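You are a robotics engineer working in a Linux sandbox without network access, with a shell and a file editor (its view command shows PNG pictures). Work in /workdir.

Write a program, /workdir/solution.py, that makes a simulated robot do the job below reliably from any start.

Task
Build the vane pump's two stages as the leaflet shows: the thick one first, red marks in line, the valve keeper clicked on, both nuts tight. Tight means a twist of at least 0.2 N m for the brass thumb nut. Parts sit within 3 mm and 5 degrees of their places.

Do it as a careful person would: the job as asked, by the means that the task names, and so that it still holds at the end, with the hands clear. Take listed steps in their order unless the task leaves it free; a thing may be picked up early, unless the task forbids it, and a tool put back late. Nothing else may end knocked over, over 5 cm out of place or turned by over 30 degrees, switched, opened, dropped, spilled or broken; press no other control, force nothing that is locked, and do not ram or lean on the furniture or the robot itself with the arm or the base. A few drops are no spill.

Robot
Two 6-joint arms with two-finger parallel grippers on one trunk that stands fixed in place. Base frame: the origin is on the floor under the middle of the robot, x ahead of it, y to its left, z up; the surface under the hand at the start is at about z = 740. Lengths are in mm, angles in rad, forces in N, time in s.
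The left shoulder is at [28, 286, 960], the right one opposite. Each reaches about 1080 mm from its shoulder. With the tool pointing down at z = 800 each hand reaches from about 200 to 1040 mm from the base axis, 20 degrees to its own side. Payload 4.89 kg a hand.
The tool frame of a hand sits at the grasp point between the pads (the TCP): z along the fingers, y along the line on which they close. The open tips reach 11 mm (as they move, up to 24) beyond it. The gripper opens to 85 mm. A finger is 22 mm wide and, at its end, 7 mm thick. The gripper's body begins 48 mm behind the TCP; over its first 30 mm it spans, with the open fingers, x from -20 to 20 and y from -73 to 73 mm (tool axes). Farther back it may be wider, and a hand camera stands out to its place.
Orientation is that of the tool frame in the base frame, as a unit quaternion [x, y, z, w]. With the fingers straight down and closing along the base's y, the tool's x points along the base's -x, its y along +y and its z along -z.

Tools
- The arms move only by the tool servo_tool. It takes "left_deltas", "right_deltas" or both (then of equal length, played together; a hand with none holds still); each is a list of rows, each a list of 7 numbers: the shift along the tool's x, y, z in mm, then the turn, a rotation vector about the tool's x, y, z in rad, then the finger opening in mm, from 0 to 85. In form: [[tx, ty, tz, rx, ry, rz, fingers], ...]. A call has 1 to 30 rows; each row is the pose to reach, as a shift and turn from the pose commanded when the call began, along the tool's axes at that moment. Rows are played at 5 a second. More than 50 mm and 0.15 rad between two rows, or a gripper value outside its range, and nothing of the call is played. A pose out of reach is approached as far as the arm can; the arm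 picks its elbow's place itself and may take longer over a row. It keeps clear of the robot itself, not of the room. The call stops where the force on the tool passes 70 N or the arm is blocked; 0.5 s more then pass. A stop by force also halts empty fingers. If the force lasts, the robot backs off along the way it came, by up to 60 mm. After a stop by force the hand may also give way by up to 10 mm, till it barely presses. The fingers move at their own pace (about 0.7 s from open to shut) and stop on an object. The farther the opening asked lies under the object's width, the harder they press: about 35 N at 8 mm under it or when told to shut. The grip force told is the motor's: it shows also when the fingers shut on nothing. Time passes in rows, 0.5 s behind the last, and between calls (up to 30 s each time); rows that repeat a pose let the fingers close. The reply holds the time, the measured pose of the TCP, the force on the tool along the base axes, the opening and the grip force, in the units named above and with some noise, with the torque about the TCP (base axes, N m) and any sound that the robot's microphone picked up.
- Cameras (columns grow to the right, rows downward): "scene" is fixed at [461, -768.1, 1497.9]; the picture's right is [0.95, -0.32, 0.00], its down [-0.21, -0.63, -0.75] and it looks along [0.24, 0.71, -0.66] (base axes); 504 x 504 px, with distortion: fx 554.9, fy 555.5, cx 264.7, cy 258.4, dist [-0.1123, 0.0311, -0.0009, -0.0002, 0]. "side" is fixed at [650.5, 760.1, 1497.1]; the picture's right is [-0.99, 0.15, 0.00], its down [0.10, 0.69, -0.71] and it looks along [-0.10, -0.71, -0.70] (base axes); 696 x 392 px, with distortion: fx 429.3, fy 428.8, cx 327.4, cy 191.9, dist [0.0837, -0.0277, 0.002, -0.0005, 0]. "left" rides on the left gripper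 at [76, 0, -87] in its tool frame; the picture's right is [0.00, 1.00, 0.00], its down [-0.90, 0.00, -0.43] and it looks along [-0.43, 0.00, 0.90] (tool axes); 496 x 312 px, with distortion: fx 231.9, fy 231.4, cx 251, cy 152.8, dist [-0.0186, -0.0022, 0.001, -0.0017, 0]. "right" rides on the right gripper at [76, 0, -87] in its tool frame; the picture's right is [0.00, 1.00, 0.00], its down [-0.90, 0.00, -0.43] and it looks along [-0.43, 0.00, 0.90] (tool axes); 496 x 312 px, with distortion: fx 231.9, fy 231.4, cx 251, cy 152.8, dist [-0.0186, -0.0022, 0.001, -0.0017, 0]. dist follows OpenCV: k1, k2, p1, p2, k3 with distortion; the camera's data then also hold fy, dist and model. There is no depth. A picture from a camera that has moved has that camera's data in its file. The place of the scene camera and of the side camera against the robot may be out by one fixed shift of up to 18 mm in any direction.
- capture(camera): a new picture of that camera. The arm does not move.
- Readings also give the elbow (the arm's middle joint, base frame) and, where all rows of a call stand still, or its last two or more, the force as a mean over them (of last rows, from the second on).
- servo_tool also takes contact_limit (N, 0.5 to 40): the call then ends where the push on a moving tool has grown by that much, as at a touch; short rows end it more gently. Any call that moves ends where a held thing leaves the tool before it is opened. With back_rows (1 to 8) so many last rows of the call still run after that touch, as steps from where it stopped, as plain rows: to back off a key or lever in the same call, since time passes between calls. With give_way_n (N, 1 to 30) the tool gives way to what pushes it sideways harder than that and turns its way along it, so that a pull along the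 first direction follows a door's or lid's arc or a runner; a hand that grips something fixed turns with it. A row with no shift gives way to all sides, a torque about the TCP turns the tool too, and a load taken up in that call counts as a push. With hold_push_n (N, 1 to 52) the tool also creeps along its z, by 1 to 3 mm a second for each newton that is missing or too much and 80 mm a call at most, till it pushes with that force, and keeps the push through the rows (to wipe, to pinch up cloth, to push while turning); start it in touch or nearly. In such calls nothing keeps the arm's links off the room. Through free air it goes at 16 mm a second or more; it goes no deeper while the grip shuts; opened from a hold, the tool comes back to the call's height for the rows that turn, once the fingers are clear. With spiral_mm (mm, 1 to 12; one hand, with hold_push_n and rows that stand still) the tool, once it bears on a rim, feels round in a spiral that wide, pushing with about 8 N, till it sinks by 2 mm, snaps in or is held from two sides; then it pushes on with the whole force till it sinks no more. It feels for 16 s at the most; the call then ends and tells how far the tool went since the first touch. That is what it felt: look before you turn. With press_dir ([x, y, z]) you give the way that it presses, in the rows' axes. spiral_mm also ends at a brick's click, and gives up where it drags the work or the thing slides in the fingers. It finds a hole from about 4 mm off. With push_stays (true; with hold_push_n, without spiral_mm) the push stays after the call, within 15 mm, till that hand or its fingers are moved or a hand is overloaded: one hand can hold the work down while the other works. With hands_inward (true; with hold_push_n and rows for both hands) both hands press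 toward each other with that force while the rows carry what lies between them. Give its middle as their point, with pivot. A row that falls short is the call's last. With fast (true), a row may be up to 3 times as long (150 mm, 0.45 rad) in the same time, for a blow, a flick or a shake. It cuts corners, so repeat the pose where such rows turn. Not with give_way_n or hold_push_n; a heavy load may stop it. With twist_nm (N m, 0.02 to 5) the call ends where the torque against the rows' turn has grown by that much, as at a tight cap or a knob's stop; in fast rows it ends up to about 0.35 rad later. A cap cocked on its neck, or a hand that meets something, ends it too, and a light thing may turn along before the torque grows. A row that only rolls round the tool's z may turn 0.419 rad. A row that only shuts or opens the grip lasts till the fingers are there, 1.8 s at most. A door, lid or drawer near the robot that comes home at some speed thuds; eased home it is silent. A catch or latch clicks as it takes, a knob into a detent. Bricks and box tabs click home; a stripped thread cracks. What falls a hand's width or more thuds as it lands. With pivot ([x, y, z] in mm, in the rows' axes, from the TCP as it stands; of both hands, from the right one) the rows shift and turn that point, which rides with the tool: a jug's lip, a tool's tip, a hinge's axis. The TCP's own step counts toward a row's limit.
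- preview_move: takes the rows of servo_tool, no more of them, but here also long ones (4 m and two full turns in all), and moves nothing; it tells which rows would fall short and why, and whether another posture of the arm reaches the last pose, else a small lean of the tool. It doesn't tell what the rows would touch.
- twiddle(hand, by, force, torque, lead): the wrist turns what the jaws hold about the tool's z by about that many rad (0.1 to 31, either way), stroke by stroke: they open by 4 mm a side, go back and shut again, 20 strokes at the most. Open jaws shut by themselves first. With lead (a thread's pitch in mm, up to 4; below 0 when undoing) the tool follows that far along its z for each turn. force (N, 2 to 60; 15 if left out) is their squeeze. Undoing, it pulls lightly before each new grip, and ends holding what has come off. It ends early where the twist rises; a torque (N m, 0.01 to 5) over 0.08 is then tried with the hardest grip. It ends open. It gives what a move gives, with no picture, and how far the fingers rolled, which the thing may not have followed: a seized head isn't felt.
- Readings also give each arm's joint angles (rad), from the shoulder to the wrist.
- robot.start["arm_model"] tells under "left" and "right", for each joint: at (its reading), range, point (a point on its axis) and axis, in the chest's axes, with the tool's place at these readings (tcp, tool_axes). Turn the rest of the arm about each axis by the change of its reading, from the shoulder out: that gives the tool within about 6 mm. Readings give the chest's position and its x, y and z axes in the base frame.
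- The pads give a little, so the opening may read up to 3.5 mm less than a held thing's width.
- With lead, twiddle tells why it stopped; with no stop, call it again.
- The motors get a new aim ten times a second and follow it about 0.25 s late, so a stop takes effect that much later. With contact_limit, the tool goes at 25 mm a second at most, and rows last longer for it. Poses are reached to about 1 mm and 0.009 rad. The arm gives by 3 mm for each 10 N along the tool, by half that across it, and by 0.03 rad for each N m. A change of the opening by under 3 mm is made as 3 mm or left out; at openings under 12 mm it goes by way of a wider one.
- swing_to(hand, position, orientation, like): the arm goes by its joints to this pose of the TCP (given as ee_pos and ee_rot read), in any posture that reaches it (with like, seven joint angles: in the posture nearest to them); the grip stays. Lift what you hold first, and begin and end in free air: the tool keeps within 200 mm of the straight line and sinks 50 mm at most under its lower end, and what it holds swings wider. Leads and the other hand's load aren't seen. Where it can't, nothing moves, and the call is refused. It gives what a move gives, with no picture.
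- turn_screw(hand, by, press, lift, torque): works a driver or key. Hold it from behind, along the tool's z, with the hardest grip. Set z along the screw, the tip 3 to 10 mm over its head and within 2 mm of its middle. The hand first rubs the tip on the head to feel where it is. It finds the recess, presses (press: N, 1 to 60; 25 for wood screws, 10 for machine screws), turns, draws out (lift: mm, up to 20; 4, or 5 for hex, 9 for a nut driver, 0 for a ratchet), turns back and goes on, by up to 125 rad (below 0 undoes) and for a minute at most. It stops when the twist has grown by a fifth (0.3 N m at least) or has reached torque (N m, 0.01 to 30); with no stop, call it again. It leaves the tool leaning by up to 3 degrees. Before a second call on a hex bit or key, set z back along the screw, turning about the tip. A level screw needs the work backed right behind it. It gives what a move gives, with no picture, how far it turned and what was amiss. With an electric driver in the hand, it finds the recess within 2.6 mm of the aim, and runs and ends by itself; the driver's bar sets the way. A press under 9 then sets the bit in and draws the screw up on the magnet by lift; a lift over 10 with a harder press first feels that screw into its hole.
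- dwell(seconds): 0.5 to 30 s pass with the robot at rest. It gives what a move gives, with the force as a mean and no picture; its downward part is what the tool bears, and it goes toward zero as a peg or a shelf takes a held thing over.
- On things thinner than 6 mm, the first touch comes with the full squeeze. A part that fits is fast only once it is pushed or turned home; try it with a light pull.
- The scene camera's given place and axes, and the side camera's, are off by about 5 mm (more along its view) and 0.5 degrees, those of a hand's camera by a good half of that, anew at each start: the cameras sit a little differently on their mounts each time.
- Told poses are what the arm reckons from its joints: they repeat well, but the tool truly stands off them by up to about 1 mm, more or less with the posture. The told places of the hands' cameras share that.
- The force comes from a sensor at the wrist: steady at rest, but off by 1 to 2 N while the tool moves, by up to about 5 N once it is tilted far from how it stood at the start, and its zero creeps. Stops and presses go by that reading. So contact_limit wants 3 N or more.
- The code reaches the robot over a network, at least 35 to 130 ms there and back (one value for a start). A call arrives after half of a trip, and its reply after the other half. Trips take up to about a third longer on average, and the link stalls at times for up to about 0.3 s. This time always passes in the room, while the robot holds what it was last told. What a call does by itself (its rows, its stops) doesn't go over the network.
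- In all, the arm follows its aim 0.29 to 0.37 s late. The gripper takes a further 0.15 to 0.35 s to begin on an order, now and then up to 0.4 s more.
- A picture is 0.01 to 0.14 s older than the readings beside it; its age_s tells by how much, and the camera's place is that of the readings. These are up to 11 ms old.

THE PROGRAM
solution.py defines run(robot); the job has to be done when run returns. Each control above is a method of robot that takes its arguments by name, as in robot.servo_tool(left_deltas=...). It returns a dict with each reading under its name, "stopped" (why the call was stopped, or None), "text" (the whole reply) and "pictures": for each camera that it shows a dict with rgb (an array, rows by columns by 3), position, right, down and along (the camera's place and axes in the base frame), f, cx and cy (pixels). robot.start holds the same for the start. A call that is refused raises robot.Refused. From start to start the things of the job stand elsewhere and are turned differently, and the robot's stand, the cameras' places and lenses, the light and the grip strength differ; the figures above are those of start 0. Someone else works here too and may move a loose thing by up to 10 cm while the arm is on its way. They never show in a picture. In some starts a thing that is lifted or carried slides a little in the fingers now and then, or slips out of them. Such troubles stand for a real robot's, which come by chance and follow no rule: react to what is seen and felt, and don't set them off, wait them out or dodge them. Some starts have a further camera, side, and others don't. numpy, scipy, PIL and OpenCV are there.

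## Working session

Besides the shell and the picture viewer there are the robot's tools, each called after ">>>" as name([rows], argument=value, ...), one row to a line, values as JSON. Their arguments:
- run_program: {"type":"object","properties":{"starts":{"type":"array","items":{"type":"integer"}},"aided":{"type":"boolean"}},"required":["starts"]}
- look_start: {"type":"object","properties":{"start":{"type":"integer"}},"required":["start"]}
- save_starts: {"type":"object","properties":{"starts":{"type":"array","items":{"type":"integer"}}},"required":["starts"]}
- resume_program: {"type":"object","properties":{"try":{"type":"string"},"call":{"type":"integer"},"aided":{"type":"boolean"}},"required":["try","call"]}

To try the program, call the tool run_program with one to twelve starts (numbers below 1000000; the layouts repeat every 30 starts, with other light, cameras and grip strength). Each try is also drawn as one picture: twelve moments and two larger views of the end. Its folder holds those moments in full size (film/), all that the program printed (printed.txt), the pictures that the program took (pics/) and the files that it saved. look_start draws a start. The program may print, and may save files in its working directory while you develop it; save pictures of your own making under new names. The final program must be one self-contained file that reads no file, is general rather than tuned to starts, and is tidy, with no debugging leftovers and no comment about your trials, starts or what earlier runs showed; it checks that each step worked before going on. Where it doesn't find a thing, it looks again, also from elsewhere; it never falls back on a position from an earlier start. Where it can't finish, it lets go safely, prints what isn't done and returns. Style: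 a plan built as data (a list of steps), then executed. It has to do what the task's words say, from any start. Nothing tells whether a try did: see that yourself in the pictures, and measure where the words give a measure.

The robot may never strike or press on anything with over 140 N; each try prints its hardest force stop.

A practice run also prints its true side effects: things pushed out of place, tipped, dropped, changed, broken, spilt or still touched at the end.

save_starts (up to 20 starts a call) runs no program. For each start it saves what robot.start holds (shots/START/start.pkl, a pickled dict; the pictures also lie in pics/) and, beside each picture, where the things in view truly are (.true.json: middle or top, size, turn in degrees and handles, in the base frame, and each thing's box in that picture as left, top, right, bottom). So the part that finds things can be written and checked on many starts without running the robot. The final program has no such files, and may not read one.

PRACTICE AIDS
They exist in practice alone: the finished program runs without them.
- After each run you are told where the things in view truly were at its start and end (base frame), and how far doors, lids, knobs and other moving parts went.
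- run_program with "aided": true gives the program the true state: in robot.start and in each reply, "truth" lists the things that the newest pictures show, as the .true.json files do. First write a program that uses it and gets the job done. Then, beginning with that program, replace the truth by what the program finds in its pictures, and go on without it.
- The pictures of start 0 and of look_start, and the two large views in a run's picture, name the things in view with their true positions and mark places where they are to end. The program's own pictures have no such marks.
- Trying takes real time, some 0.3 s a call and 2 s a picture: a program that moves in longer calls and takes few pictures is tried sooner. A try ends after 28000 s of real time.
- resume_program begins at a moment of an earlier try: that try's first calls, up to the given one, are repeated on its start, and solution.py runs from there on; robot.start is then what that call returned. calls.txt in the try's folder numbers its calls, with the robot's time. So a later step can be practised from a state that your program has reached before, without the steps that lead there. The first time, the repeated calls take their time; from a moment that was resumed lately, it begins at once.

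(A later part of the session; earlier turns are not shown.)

```bash
cd /workdir; cat src/35_search.py src/40_hand.py src/50_plan.py
```

```text
# ---------------------------------------------------------------- searching the table

def likeness(tint, colour):
    """From 0 to 1, how well tints suit a colour: a hue in degrees with its least strength, or a grey."""
    strength = norm(tint[..., :2], axis=-1)
    if colour.hue is None:
        plain = (2 - strength / 0.14).clip(0, 1)
        return plain * (1 - np.maximum(colour.darkest - tint[..., 2], tint[..., 2] - colour.brightest) / 0.3).clip(0, 1)
    off = abs(wrap(np.arctan2(tint[..., 1], tint[..., 0]) - np.radians(colour.hue)))
    return (strength / colour.strength * 1.5 - 0.5).clip(0, 1) * (2 - off / np.radians(colour.spread)).clip(0, 1)


def from_above(views, grid, colour):
    """The views laid onto a level grid of points: two layers for the edges' run and one for the colour."""
    total, weight = np.zeros((*grid.shape[:2], 3), np.float32), np.full(grid.shape[:2], 1e-9, np.float32)
    for view in views:
        coarse = grid[::8, ::8]
        shown = np.argwhere(view.inside(view.project(coarse)) & (norm(coarse - view.eye, axis=2) < 1.8 * (view.eye[2] - TABLE)))
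        if len(shown) == 0:
            continue
        patch = tuple(slice(max(0, 8 * low - 8), 8 * high + 8) for low, high in zip(shown.min(0), shown.max(0)))
        pixels = view.project(grid[patch]).astype(np.float32)
        by_x, by_y = np.gradient(pixels.view(np.complex64)[..., 0])
        straight, mirrored = (by_x - 1j * by_y).conj(), -(by_x + 1j * by_y)
        trust = sample(view.open_sight, pixels) * abs((by_x.conj() * by_y).imag)
        run = np.ascontiguousarray(sample(view.grain_of_edges, pixels)).view(np.complex64)[..., 0]
        laid = straight ** 2 * run + 2 * straight * mirrored * abs(run) + mirrored ** 2 * run.conj()
        laid *= abs(run) / (abs(laid) + 1e-9)
        total[patch] += np.dstack([laid.real, laid.imag, sample(likeness(view.tint, colour), pixels)]) * trust[..., None]
        weight[patch] += trust
    return cv2.GaussianBlur(total / weight[..., None], (0, 0), 0.7)


@cache
def stencil(kind, yaw, step):
    """What from_above shows of a part's top face."""
    shape, half = kind.shape, int(kind.shape.radius / step) + 5
    layers = np.zeros((2 * half + 1, 2 * half + 1, 3), np.float32)
    rims = [rim for rim in shape.rims if abs(rim[0].z1 - shape.solids[0].z1) < 1]
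    axes = turn(yaw * Z)[:2, :2]
    points, outward = (np.vstack([rim[k] for rim in rims]) @ axes.T for k in (1, 2))
    angle = 2 * np.arctan2(outward[:, 1], outward[:, 0])
    cells = np.round(points / step).astype(int) + half
    np.add.at(layers, tuple(cells.T), np.c_[-np.cos(angle), -np.sin(angle), 0 * angle] / len(angle))
    grid = np.dstack(np.mgrid[-half:half + 1, -half:half + 1]) * step @ axes
    face, around = shape.on_top(grid), abs(shape.solids[0].across(grid) - 3.5 * step) < step
    layers[..., 2] = 0.4 * (face / face.sum() - around / around.sum() * 0.5 * (kind.colour.hue is not None))
    return layers


def search(views, kind, floor, middle, span, count=40):
    """The likeliest places of a part on a level floor, within span of the middle."""
    radius = kind.shape.radius
    step = float(np.clip(radius / 25, 1.2, 4))
    margin = stencil(kind, 0.0, step).shape[0] // 2
    axes = [centre + step * np.arange(-int(wide / step) - margin, int(wide / step) + margin + 1)
            for centre, wide in zip(middle, np.broadcast_to(span, 2))]
    grid = np.stack(np.meshgrid(*axes, floor + kind.shape.solids[0].z1, indexing="ij"), -1)[:, :, 0]
    layers = from_above(views, grid, kind.colour)
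    yaws = np.linspace(0, kind.period, int(kind.period * radius / step / 1.7) + 1, endpoint=False)
    best = best_yaw = -1
    for yaw in yaws:
        score = cv2.matchTemplate(layers, stencil(kind, yaw, step), cv2.TM_CCORR)
        best, best_yaw = np.maximum(best, score), np.where(score > best, yaw, best_yaw)
    peaks = np.argwhere(best == ndimage.maximum_filter(best, int(min(radius, 20) / step) * 2 + 1))
    peaks = peaks[np.argsort(-best[tuple(peaks.T)])[:count]]
    return [Body(kind.shape, placed(*grid[row + margin, column + margin, :2], floor, best_yaw[row, column]))
            for row, column in peaks]


@dataclass(eq=False)
class Part:
    """A loose part as it was seen, and how sure that is."""
    kind: Kind
    body: Body
    merit: float
    mark: float = 0.0


def redness(views, body):
    """How much redder a stator is where its mark belongs than at the opposite side."""
    strips = []
    for side in (-1, 1):
        points = carry(body.pose, [(x, side * y, body.shape.height) for x in (-0.6, 0, 0.6) for y in (24, 25.5, 27)])
        strips.append(max([0] + [sample(view.tint, view.project(points))[:, 0].mean() for view in views if view.sees(points).all()]))
    return strips[0] - strips[1]


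def judge(views, kind, body, others):
    """Fits a guess to the nearest views that show it."""
    face = carry(body.pose, kind.shape.face)
    views = sorted((view for view in views if view.sees(face, others).mean() > 0.7),
                   key=lambda view: norm(view.eye - body.middle))[:3]
    if not views:
        return Part(kind, body, 0.0)
    body = refine(views, body, ON_TABLE if kind.period else ON_TABLE[:, :3], others, (3, 2, 1.5, 1.5))
    face = carry(body.pose, kind.shape.face)
    colour = np.mean([likeness(sample(view.tint, view.project(face)), kind.colour).mean() for view in views])
    mark = redness(views, body) if kind.marked else 0.0
    if mark < 0:
        body = Body(body.shape, body.pose @ turn(np.pi * Z))
    return Part(kind, body, match(views, body, others) * min(1, colour / 0.7), abs(mark))


def guesses(views, kind, pump, middle, span):
    """Lists of likely places, the best first: one for each height that the part may stand at."""
    def on_bed(body):
        return pump.shape.solids[0].across(carry(inv(pump.pose), body.middle)) < 0

    for floor in kind.floors:
        yield (body for body in search(views, kind, TABLE + floor, middle, span) if not on_bed(body))
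    bed = carry(pump.pose, 15 * X)[:2]
    low, high = np.maximum(bed - 125, middle - span), np.minimum(bed + 125, middle + span)
    if (low < high).all():
        yield filter(on_bed, search(views, kind, TABLE + BED_TOP, (low + high) / 2, (high - low) / 2))


def take_stock(views, kinds, pump, others, middle, span, count=6):
    """The loose parts within span of the middle. The big ones claim their places first."""
    stock = []

    def free(body):
        return not (any(overlap(body, part.body) for part in stock)
                    or any(other.hides(body.middle[None], body.middle + 400 * Z)[0] for other in others))

    for least, most in ((40, 100), (15, 40), (0, 15)):
        seen = [judge(views, kind, body, others) for kind in kinds if least < kind.shape.radius <= most
                for bodies in guesses(views, kind, pump, np.asarray(middle), np.asarray(span))
                for body in itertools.islice(filter(free, bodies), count)]
        for part in sorted(seen, key=lambda part: -part.merit):
            if part.merit > 0.25 and free(part.body):
                stock.append(part)
    return stock


def overlap(first, second):
    return any(a.shape.solids[0].across(carry(inv(a.pose), b.middle)) < b.shape.solids[0].b * 0.8
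               for a, b in ((first, second), (second, first)))


# ---------------------------------------------------------------- the arms

CAMERA = shift(76.3, 0, -87.3) @ turn(-0.445 * Y) @ turn(np.pi / 2 * Z)


class Hand:
    """One arm with its gripper and its camera."""

    def __init__(self, robot, side):
        self.robot, self.side = robot, side
        self.sign = 1 if side == "left" else -1
        self.root = np.add(robot.start["chest position"], robot.start["arm_model"][side]["point"][0])
        self.mount, self.frame = np.eye(4), np.eye(4)
        self.read(robot.start)
        self.asked = min(self.opening, 85.0)
        self.held = None
        self.rest = shift(350, 450 * self.sign, 1050) @ DOWN

    def read(self, reply, aim=None):
        """Takes in a reply. The pose aimed at is finer than the reading, as long as the two agree."""
        side = self.side
        self.reply = reply
        self.pose = shift(*reply[f"{side}_ee_pos"])
        self.pose[:3, :3] = Rotation.from_quat(reply[f"{side}_ee_rot"]).as_matrix()
        self.pose = self.frame @ self.pose
        if aim is not None and np.less(apart(aim, self.pose), (2, 0.015)).all():
            self.pose = aim
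        self.opening = reply[f"{side}_grip_width"]
        self.force = np.array(reply.get(f"{side}_mean force", reply[f"{side}_ft_force"]))
        return reply

    @property
    def place(self):
        return self.pose[:3, 3]

    def posture(self, pose):
        """For a tool pose: the way from shoulder to wrist, the arm's heading and the last joint's angle."""
        wrist = carry(pose, -242 * Z) - self.root
        heading = np.arctan2(wrist[1], wrist[0]) + self.sign * np.arcsin(min(1, 133.5 / norm(wrist[:2])))
        across = np.array([-np.sin(heading), np.cos(heading), 0])
        outward = unit(np.cross(pose[:3, 2], across))
        stretch = norm(wrist - 100 * outward - across * (wrist @ across))
        roll = np.arctan2(np.cross(outward, pose[:3, 0]) @ pose[:3, 2], -outward @ pose[:3, 0])
        return stretch, heading, roll

    def reaches(self, pose):
        stretch, _, roll = self.posture(pose)
        return 230 < stretch < 802 and abs(roll) < 2.85

    def play(self, poses, opening=None, **options):
        """One servo call through the given poses."""
        self.asked = self.asked if opening is None else float(np.clip(opening, 0, 85))
        steps = [inv(self.pose) @ pose for pose in poses]
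        rows = [[*step[:3, 3].tolist(), *turn_of(step).tolist(), self.asked] for step in steps]
        reply = self.robot.servo_tool(**{f"{self.side}_deltas": rows}, **options)
        return self.read(reply, None if reply["stopped"] or "hold_push_n" in options else poses[-1])

    def line(self, start, goal, stride):
        """Poses along a straight line; the tool turns the way that keeps the last joint in its range."""
        swing = sum(self.posture(goal)[1:]) - sum(self.posture(start)[1:])
        rest = turn_of(inv(turn(swing * Z) @ start) @ goal)
        way = goal[:3, 3] - start[:3, 3]
        count = int(max(norm(way) / stride, (abs(swing) + norm(rest)) / 0.135)) + 1
        poses = []
        for share in np.arange(1, count + 1) / count:
            pose = turn(share * swing * Z) @ start @ turn(share * rest)
            pose[:3, 3] = start[:3, 3] + share * way
            poses.append(pose)
        return poses

    def move(self, *goals, opening=None, stride=40.0, rest=1, **options):
        """Goes through the goals in straight lines. Tells why it stopped short, or None."""
        poses = [self.pose]
        for goal in goals:
            poses += self.line(poses[-1], goal, stride)
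        poses = poses[1:] + poses[-1:] * rest
        while poses:
            turned = np.cumsum([norm(turn_of(inv(a) @ b)) for a, b in zip([self.pose] + poses, poses)])
            count = min(30, (turned < 2.4).sum())
            stopped = self.play(poses[:count], opening, **options)["stopped"]
            if stopped:
                return stopped
            poses = poses[count:]
        return None

    def grip(self, opening):
        self.play([self.pose] * 3, opening)

    def look(self):
        view = View(self, self.robot.capture(camera=self.side)["pictures"][self.side])
        self.pose = view.tool
        return view


# ---------------------------------------------------------------- the plan

class Grip(NamedTuple):
    """How a part is held: its width between the pads and the tips' place over its foot."""
    width: float
    tips: float
    aside: float = 0.0
    lean: float = 0.0


GRIPS = {
    THICK_STATOR: Grip(58, 12), THIN_STATOR: Grip(58, 6), MIDDLE_PLATE: Grip(58, 2), END_PLATE: Grip(58, 2),
    THICK_ROTOR: Grip(35.5, 17), THIN_ROTOR: Grip(35.5, 9),
    LONG_VANE: Grip(5, 17, 3.2, -0.035), SHORT_VANE: Grip(5, 9, 3.2, -0.035),
    VALVE: Grip(12, 4), KEEPER: Grip(14, 3), SLEEVE: Grip(14, 12), BAFFLE: Grip(44, -0.5),
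    NUT: Grip(25.5, 5), STRAINER: Grip(22, 23),
}


class Step(NamedTuple):
    """A part, its seat in the pump's frame, the height where it meets its guide, and what finishes it.

    The hand brings it to short mm over the seat. It rests there, or, in a stator's bore, slides the rest.
    """
    kind: Kind
    seat: tuple
    entry: float
    short: float = 0.0
    finish: str = "let_go"


PLAN = [
    Step(THICK_STATOR, (0, 0, 28), STUD_TOP),
    Step(THICK_ROTOR, (0, SHAFT_Y, 28), SHAFT_TOP, 10.5, "let_sink"),
    Step(LONG_VANE, (14.3, SHAFT_Y, 28), 54, 11, "let_sink"),
    Step(LONG_VANE, (-14.3, SHAFT_Y, 28), 54, 11, "let_sink"),
    Step(MIDDLE_PLATE, (0, 0, 54), STUD_TOP),
    Step(THIN_STATOR, (0, 0, 64), STUD_TOP),
    Step(THIN_ROTOR, (0, SHAFT_Y, 64), SHAFT_TOP, 10.5, "let_sink"),
    Step(SHORT_VANE, (14.3, SHAFT_Y, 64), 82, 11, "let_sink"),
    Step(SHORT_VANE, (-14.3, SHAFT_Y, 64), 82, 11, "let_sink"),
    Step(END_PLATE, (0, 0, 82), STUD_TOP),
    Step(VALVE, (0, PIN_Y, 94), 112),
    Step(KEEPER, (0, PIN_Y, 105), 112, 2, "click"),
    Step(SLEEVE, (STUD, 0, 94), STUD_TOP),
    Step(SLEEVE, (-STUD, 0, 94), STUD_TOP),
    Step(BAFFLE, (0, 0, 120), STUD_TOP),
    Step(NUT, (STUD, 0, 124), STUD_TOP, 6, "tighten"),
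    Step(NUT, (-STUD, 0, 124), STUD_TOP, 6, "tighten"),
    Step(STRAINER, (PORT_X, 0, 10), 30),
]
TWIST, PITCH = 0.3, 1.0
```

```bash
cd /workdir; cat src/60_job.py src/dev_rec.py
```

```text
# ---------------------------------------------------------------- doing it

class Stuck(Exception):
    """The work can't go on."""


class Hold(NamedTuple):
    """A way to bring a part to its seat: the hand, the tool in the part's frame, the part's pose before and after."""
    hand: Hand
    tool: np.ndarray
    start: np.ndarray
    seat: np.ndarray


class Job:
    def __init__(self, robot):
        self.robot = robot
        self.hands = [Hand(robot, side) for side in ("left", "right")]
        self.pump = self.leaflet = None
        self.stock, self.fitted = [], []

    @property
    def fixtures(self):
        return [body for body in (self.pump, self.leaflet, *self.fitted) if body]

    # ------------------------------------------------ getting about

    def clearance(self, hand, pose):
        """The tool's height at which the fingers and their load pass over the studs."""
        bodies = [Body(jaws(round(hand.opening)), pose)]
        if hand.held:
            bodies.append(Body(hand.held.shape, pose @ hand.held.pose))
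        lowest = min(carry(body.pose, body.shape.skin)[:, 2].min() for body in bodies)
        return pose[2, 3] - lowest + TABLE + STUD_TOP + 12

    def route(self, hand, goal):
        """Up, across and down; round the leaflet where that is in the way."""
        first, last = (at_height(pose, max(pose[2, 3], self.clearance(hand, pose))) for pose in (hand.pose, goal))
        ways = [[first, last]]
        for back in (80, 160, 260):
            inward = [shift(-back) @ pose for pose in (first, last)]
            ways += [[first, inward[0], last], [first, inward[1], last], [first, *inward, last]]
        ways += [[first, at_height(shift(-100) @ first, 1060), at_height(shift(-100) @ last, 1060), last]]

        def room(way):
            poses = [pose for a, b in zip(way, way[1:]) for pose in hand.line(a, b, 30)][:-1]
            if any(not 230 < hand.posture(pose)[0] < 812 for pose in poses):
                return -1
            return min([15] + [Body(gripper(85), pose).gap([self.leaflet], 15) for pose in poses if self.leaflet])

        way = next((way for way in ways if room(way) >= 15), None) or max(ways, key=room)
        return way + [goal]

    def travel(self, hand, goal, opening=None):
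        """Brings a hand to a pose in free air, with the other one out of the way. Tells why it stopped short."""
        for other in self.hands:
            if other is not hand and apart(other.pose, other.rest)[0] > 20:
                other.move(*self.route(other, other.rest))
        first, *others = self.route(hand, goal)
        if opening is not None and apart(first, hand.pose)[0] > 1:
            hand.move(first, rest=0)
            first = hand.pose
        return hand.move(first, *others, opening=opening, rest=2)

    def look_from(self, hand, pose):
        self.travel(hand, pose, 85)
        return hand.look()

    def can_stand(self, hand, pose):
        return hand.reaches(pose) and Body(gripper(85), pose).gap(self.fixtures, 12) >= 12

    # ------------------------------------------------ finding things

    def find_pump(self):
        views = [View(hand, self.robot.start["pictures"][hand.side]) for hand in self.hands]
        for hand, x, y in ((None, 0, 0), *((hand, x, 120 * hand.sign) for x in (560, 700) for hand in self.hands)):
            if hand:
                views = [self.look_from(hand, shift(x, y, 1070) @ DOWN)]
            fits = [(match([view], body), body) for guess in search(views, PUMP, TABLE, (650, 0), (350, 450), 2)
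                    for view in views for body in [refine([view], guess, reaches=(5, 4, 3, 2, 1.5))]]
            merit, self.pump = max(fits, key=lambda fit: fit[0])
            if merit > 0.33:
                return self.find_leaflet(views)
        raise Stuck("the pump's base was not found")

    def find_leaflet(self, views):
        margin = search(views, MARGIN, TABLE, carry(self.pump.pose, 200 * Y)[:2], (100, 200), 1)[0].pose
        if margin[:3, 1] @ self.pump.pose[:3, 1] < 0:
            margin = margin @ turn(np.pi * Z)
        self.leaflet = Body(LEAFLET, margin @ shift(0, -5) @ turn(-0.49 * X))

    def calibrate(self, hand, first):
        """Learns the camera's mount from the pump's base, and makes the arms agree on where that is."""
        x, y = self.pump.pose[:2, 3]
        views = [self.look_from(hand, placed(x, y, TABLE + 175, yaw) @ turn(lean * Y) @ DOWN)
                 for yaw, lean in ((0, 0), (0, 0.45), (0, -0.6), (np.pi / 2, 0), (-np.pi / 2, 0))]
        seen = refine(views, self.pump, freedom((5 * X, 5 * Y, Z), (0.1 * Z,)),
                      reaches=(10, 8, 6, 4, 3, 2, 1.5, 1.5, 1.2), calibrate=True)
        if match(views, seen) < 0.4:
            raise Stuck(f"the {hand.side} camera does not show the pump's base well")
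        if first:
            self.pump = Body(seen.shape, at_height(seen.pose, TABLE))
        hand.frame = self.pump.pose @ inv(seen.pose)
        hand.pose = views[-1].tool

    def survey(self, hand, rows):
        """Views of the hand's side of the table."""
        x, y = self.pump.pose[:2, 3]
        columns = (110, 300) if hand.sign > 0 else (-60, -240, -420)
        poses = [shift(x + ahead, y + aside, TABLE + 195) @ DOWN
                 for index, aside in enumerate(columns) for ahead in rows[::(-1) ** index]]
        return [self.look_from(hand, pose) for pose in poses if self.can_stand(hand, pose)]

    def take_stock(self, views, middle, span, kinds):
        """Renews what is known of the loose parts within span of the middle."""
        seen = take_stock(views, kinds, self.pump, self.fixtures, middle, span)
        self.stock = [part for part in self.stock if (abs(part.body.middle[:2] - middle) > span).any()
                      and not any(overlap(part.body, new.body) for new in seen)] + seen
        log("stock", [(part.kind.name, part.body.middle.round().tolist(), round(part.merit, 2)) for part in seen if span[0] < 200 or part.merit < 0.45])

    def get_ready(self):
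        self.find_pump()
        views = []
        for hand in self.hands[::-1]:
            self.calibrate(hand, first=not views)
            views += self.survey(hand, (-200, -60, 80))
        self.find_leaflet(views)
        self.take_stock(views, self.pump.pose[:2, 3] + (10, -50), (320, 540), KINDS)

    def wanted(self):
        """The kinds of which a part is still to be fitted."""
        return list(dict.fromkeys(step.kind for step in PLAN[len(self.fitted):]))

    def look_around(self, place):
        """Looks anew at the table within a hand's width of a place."""
        hand = self.hands[int(place[1] < self.pump.pose[1, 3])]
        views = []
        for ahead, aside in ((-90, -60), (-90, 60), (10, 60), (10, -60)):
            poses = (shift(place[0] + ahead - back, place[1] + aside, TABLE + 195) @ DOWN for back in range(0, 300, 30))
            views += [self.look_from(hand, pose) for pose in itertools.islice((p for p in poses if self.can_stand(hand, p)), 1)]
        self.take_stock(views, place[:2], (135, 135), self.wanted())

    def find(self, kind):
        """The likeliest loose part of a kind; the whole table is searched again if none is known."""
        for rows in ((-270, -130, 10, 150), (-230, -100, 50, 190), None):
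            parts = [part for part in self.stock if part.kind == kind and part.merit > 0.3]
            if parts:
                return max(parts, key=lambda part: part.merit)
            if rows:
                views = [view for hand in self.hands for view in self.survey(hand, rows)]
                self.take_stock(views, self.pump.pose[:2, 3] + (10, -50), (380, 600), self.wanted())
        raise Stuck(f"no {kind.name} was found")

    def look_closely(self, hand, part):
        """The part as it is now, if it is still under the hand."""
        self.robot.note("hover", name=part.kind.name, pose=part.body.pose)
        views, floor = [hand.look()], round(part.body.pose[2, 3])
        guesses = [part.body] + search(views, part.kind, floor, part.body.middle[:2], 15, 2)
        seen = max((judge(views, part.kind, guess, self.fixtures) for guess in guesses), key=lambda seen: seen.merit)
        log("hover", round(seen.merit, 2), round(seen.mark, 2), seen.body.middle - part.body.middle)
        return seen if seen.merit > 0.3 else None

    # ------------------------------------------------ taking a part

    def effort(self, hand, pose, opening, others):
        """How little a tool pose is to be liked: it is tight, twists the wrist or points the camera outward."""
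        if not (hand.reaches(pose) and hand.reaches(at_height(pose, TABLE + 200))):
            return np.inf
        gap = Body(gripper(round(opening)), pose).gap(others, 12)
        outward = pose[:2, 0] @ unit(pose[:2, 3] - (400, self.pump.pose[1, 3]))
        return (12 - gap) * 0.3 + 30 * max(0, 0.5 - gap) + abs(hand.posture(pose)[2]) ** 3 / 15 + 0.5 * outward

    def plan_hold(self, part, step):
        kind, grip = part.kind, GRIPS[part.kind]
        others = self.fixtures + [other.body for other in self.stock if other is not part]
        best, least = None, np.inf
        for lean, hand, flip in itertools.product((0, 0.2, -0.2, 0.4, -0.4), self.hands, (0, np.pi)[:1 + bool(kind.period)]):
            cost = 25 * abs(lean) + 0.02 * max(0, -hand.sign * (part.body.middle[1] - self.pump.pose[1, 3]))
            cost += apart(hand.pose, hand.rest)[0] < 20
            if cost >= least:
                continue
            tool = (shift(grip.aside, 0, grip.tips + 11 * abs(np.sin(lean))) @ turn((grip.lean + lean) * Y)
                    @ turn(flip * Z) @ DOWN @ shift(0, 0, -tip_reach(grip.width)))
            starts = [part.body.pose @ spin for spin in kind.turns]
            seats = [self.pump.pose @ shift(*step.seat) @ spin for spin in kind.turns]
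            taking = [self.effort(hand, pose @ tool, grip.width + 12, others) for pose in starts]
            if cost + min(taking) >= least:
                continue
            leaving = [self.effort(hand, raised(pose, step.short) @ tool, grip.width + 7, self.fixtures) for pose in seats]
            cost += min(taking) + min(leaving)
            if cost < least:
                best, least = Hold(hand, tool, starts[np.argmin(taking)], seats[np.argmin(leaving)]), cost
        if best is None:
            raise Stuck(f"the {kind.name} is out of reach")
        log("hold", best.hand.side, round(least, 1), "rolls", [round(best.hand.posture(p @ best.tool)[2], 1) for p in (best.start, best.seat)], "lean", round(best.tool[0, 2], 2))
        return best

    def take(self, step):
        """Picks up a part for the step."""
        kind, grip = step.kind, GRIPS[step.kind]
        over = kind.shape.solids[0].z1 - grip.tips
        for _ in range(10):
            part = self.find(kind)
            hold = self.plan_hold(part, step)
            hand = hold.hand
            self.travel(hand, raised(hold.start @ hold.tool, over + 28), grip.width + 12)
            seen = self.look_closely(hand, part)
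            self.stock.remove(part)
            if seen is None:
                self.look_around(part.body.middle)
                continue
            start = min((seen.body.pose @ spin for spin in kind.turns), key=lambda pose: apart(pose, hold.start)[1])
            if not kind.period:
                start = placed(*start[:3, 3], yaw_of(hold.start))
            if np.greater(apart(start, hold.start), (6, 0.3)).any():
                self.stock.append(seen)
                continue
            if self.close_on(hand, kind, start, hold.tool, over):
                return hold._replace(start=start)
            hand.grip(grip.width + 12)
            hand.held = None
            self.look_around(part.body.middle)
        raise Stuck(f"the {kind.name} could not be picked up")

    def close_on(self, hand, kind, pose, tool, over):
        width, goal = GRIPS[kind].width, pose @ tool
        hand.move(raised(goal, over + 4), rest=0)
        if hand.move(goal, stride=5, contact_limit=5, rest=2) and hand.place[2] > goal[2, 3] + 2.5:
            log("descent stopped", hand.place - goal[:3, 3], hand.force)
            hand.move(raised(hand.pose, over + 10))
            return False
        self.robot.note("around", name=kind.name, pose=pose)
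        hand.look()
        hand.grip(width - 9)
        held = inv(tool)
        held[[0, 2], 3] = (inv(hand.pose) @ pose)[[0, 2], 3]
        hand.held = Body(kind.shape, held)
        log("grip", hand.opening, hand.reply[hand.side + "_finger_force"], hand.force)
        if abs(hand.opening - width) > 2.5:
            return False
        hand.move(raised(hand.pose, 25), stride=10, rest=2)
        return self.gauge(hand, kind)

    def gauge(self, hand, kind):
        """Sees how the part sits in the fingers. Tells whether it is still there."""
        self.robot.note("held", name=kind.name, H=hand.held.pose)
        views = [hand.look()]
        if abs(hand.opening - GRIPS[kind].width) > 2.5:
            log("lost", hand.opening, hand.reply["stopped"])
            return False
        x, y, z = hand.pose[:3, :3].T
        body = refine(views, Body(kind.shape, hand.pose @ hand.held.pose), freedom((x, 0.2 * y, 0.5 * z), (0.01 * y, 0.005 * z)),
                      self.fixtures, (3, 2, 1.5, 1.5))
        held = inv(hand.pose) @ body.pose
        log("gauge", held[:3, 3] - hand.held.pose[:3, 3], np.degrees(turn_of(held @ inv(hand.held.pose))), round(match(views, body, self.fixtures), 2), truth_of(hand, kind, body))
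        hand.held = Body(kind.shape, held)
        return True

    # ------------------------------------------------ fitting it

    def insert(self, hand, step, seat):
        """Brings the held part down its guide. Tells whether it got there; None if it left the fingers."""
        entry = step.entry - step.seat[2]
        for twist in (0, 0.012, -0.012, 0):
            target = seat @ turn(twist * Z)
            self.travel(hand, raised(target, max(entry + 12, STUD_TOP + 12 - step.seat[2])) @ inv(hand.held.pose))
            if not self.gauge(hand, step.kind):
                return None
            goal = raised(target, step.short) @ inv(hand.held.pose)
            hand.move(raised(goal, entry - step.short + 3), stride=15)
            for _ in range(3):
                stopped = hand.move(raised(goal, 0 if step.finish == "let_sink" else -2), stride=4, contact_limit=6)
                hand.look()
                left = hand.place[2] - goal[2, 3]
                log("lower", bool(stopped), hand.place - goal[:3, 3], hand.force, heard(hand))
                if left < 1.5 or hand.opening < GRIPS[step.kind].width - 2.5:
                    break
                hand.play([hand.pose] * 3, hold_push_n=10, spiral_mm=3, press_dir=(-hand.pose[2, :3]).tolist())
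                hand.look()
                sunk, left = left - (hand.place[2] - goal[2, 3]), hand.place[2] - goal[2, 3]
                log("spiral", hand.place - goal[:3, 3], hand.force, hand.reply["stopped"])
                if left < 1.5 or sunk < 1.5:
                    break
                goal = at_height(hand.pose, goal[2, 3])
            if hand.opening < GRIPS[step.kind].width - 2.5:
                return None
            if left < 1.5:
                return True
        return False

    def let_go(self, hand, step, seat):
        hand.grip(GRIPS[step.kind].width + 7)
        hand.held = None
        log("open", hand.force, heard(hand))
        hand.move(at_height(hand.pose, max(hand.place[2] + 30, self.clearance(hand, hand.pose))), stride=20, rest=2)
        self.robot.note("placed", name=step.kind.name, pose=seat)
        views = [hand.look()]
        body = refine(views, Body(step.kind.shape, seat), freedom((X, Y, 2 * Z)), self.fixtures, (3, 2, 1.5))
        log("placed", body.pose[:3, 3] - seat[:3, 3], round(match(views, body, self.fixtures), 2), truth_of(hand, step.kind, Body(step.kind.shape, seat)))

    let_sink = let_go

    def click(self, hand, step, seat):
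        """Presses the keeper home with the shut fingers."""
        self.let_go(hand, step, raised(seat, step.short))
        goal = seat @ shift(0, 0, step.kind.shape.height + tip_reach(0)) @ DOWN
        hand.move(raised(goal, 12), opening=0, stride=15, rest=4)
        hand.move(raised(goal, -2), stride=3, contact_limit=4)
        for force in (30, 36, 44):
            clicked = "snap" in hand.play([hand.pose] * 6, hold_push_n=force)["text"]
            log("press", force, clicked, hand.place - goal[:3, 3])
            if clicked:
                break
        hand.move(raised(hand.pose, 30), stride=10)
        if not clicked:
            raise Stuck("the valve keeper did not click")

    def tighten(self, hand, step, seat):
        """Runs the nut down its stud until the twist is reached."""
        hand.move(at_height(seat @ inv(hand.held.pose), hand.place[2]))
        rolled = 0.0
        for _ in range(8):
            reply = hand.read(self.robot.twiddle(hand=hand.side, by=31, lead=PITCH, torque=TWIST))
            hand.asked, hand.held = min(hand.opening, 85), None
            rolled += reply["fingers rolled"]
            log("twiddle", reply["fingers rolled"], reply["stopped"], hand.place - seat[:3, 3], heard(hand))
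            if "torque" in reply["text"]:
                break
        else:
            raise Stuck("a thumb nut did not get tight")
        self.let_go(hand, step, seat)

    def fit(self, step):
        for _ in range(5):
            hold = self.take(step)
            hand = hold.hand
            arrived = self.insert(hand, step, hold.seat)
            if arrived:
                getattr(self, step.finish)(hand, step, hold.seat)
                self.fitted.append(Body(step.kind.shape, hold.seat))
                return
            if arrived is None:
                hand.held = None
                self.look_around(hand.place)
            else:
                self.put_down(hand, hold.start)
                self.look_around(hold.start[:3, 3])
        raise Stuck(f"the {step.kind.name} did not go in")

    def put_down(self, hand, pose):
        goal = pose @ inv(hand.held.pose)
        self.travel(hand, raised(goal, 25))
        hand.move(raised(goal, -3), stride=4, contact_limit=5)
        hand.grip(hand.opening + 12)
        hand.held = None

    def withdraw(self):
        for hand in self.hands:
            if apart(hand.pose, hand.rest)[0] > 20:
                hand.move(*self.route(hand, hand.rest))


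def run(robot):
    job = Job(robot)
    try:
        job.get_ready()
        for step in PLAN:
            log("=====", step.kind.name, "call", robot.n)
            job.fit(step)
        print("The pump is built.")
    except (Stuck, robot.Refused) as trouble:
        print(f"Stopped: {trouble}. Not fitted: {', '.join(step.kind.name for step in PLAN[len(job.fitted):])}.")
    job.withdraw()


# ---- development recorder
import pickle as _pickle


class _Rec:
    def __init__(self, robot):
        self._r, self.start, self.Refused, self.n = robot, robot.start, robot.Refused, 0
        self._f = open("rec.pkl", "wb")
        self._put("start", {}, robot.start)

    def _put(self, name, kw, reply):
        r = dict(reply)
        r["pictures"] = {k: dict(p, rgb=cv2.imencode(".png", p["rgb"])[1]) for k, p in reply.get("pictures", {}).items()}
        _pickle.dump((name, kw, r), self._f)
        self._f.flush()

    def note(self, label, **kw):
        _pickle.dump(("note", dict(kw, label=label), {}), self._f)

    def __getattr__(self, name):
        fn = getattr(self._r, name)

        def call(**kw):
            reply = fn(**kw)
            self.n += 1
            if 'truth' in reply: _last['truth'] = reply['truth']
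            if name == 'servo_tool' and ((reply['stopped'] and 'contact_limit' not in kw and 'hold_push_n' not in kw) or 'heard' in reply['text']): log('  !', self.n, reply['stopped'], [l for l in reply['text'].split('\n') if l.startswith('heard')])
            self._put(name, kw, reply)
            return reply
        return call


_run = run


def run(robot):
    _run(_Rec(robot))


_logf = open("log.txt", "w")


def log(*a):
    print(*[np.round(x, 1).tolist() if isinstance(x, np.ndarray) else x for x in a], file=_logf, flush=True)


def heard(hand):
    return [l for l in hand.reply["text"].split("\n") if l.startswith("heard")]


def truth_of(hand, kind, body):
    r = _last.get("truth") or []
    r = [t for t in r if kind.name.split()[-1] in t["name"]]
    if not r:
        return ""
    mid = carry(body.pose, [0, 0, kind.shape.height / 2])
    t = min(r, key=lambda t: norm(t["centre"] - mid))
    return f"TRUE {np.round(t['centre'] - mid, 1).tolist()} yaw {round(float(np.degrees(wrap(np.radians(t['yaw']) - yaw_of(body.pose)))))} tilt {t['tilt']}"


_last = {}
```

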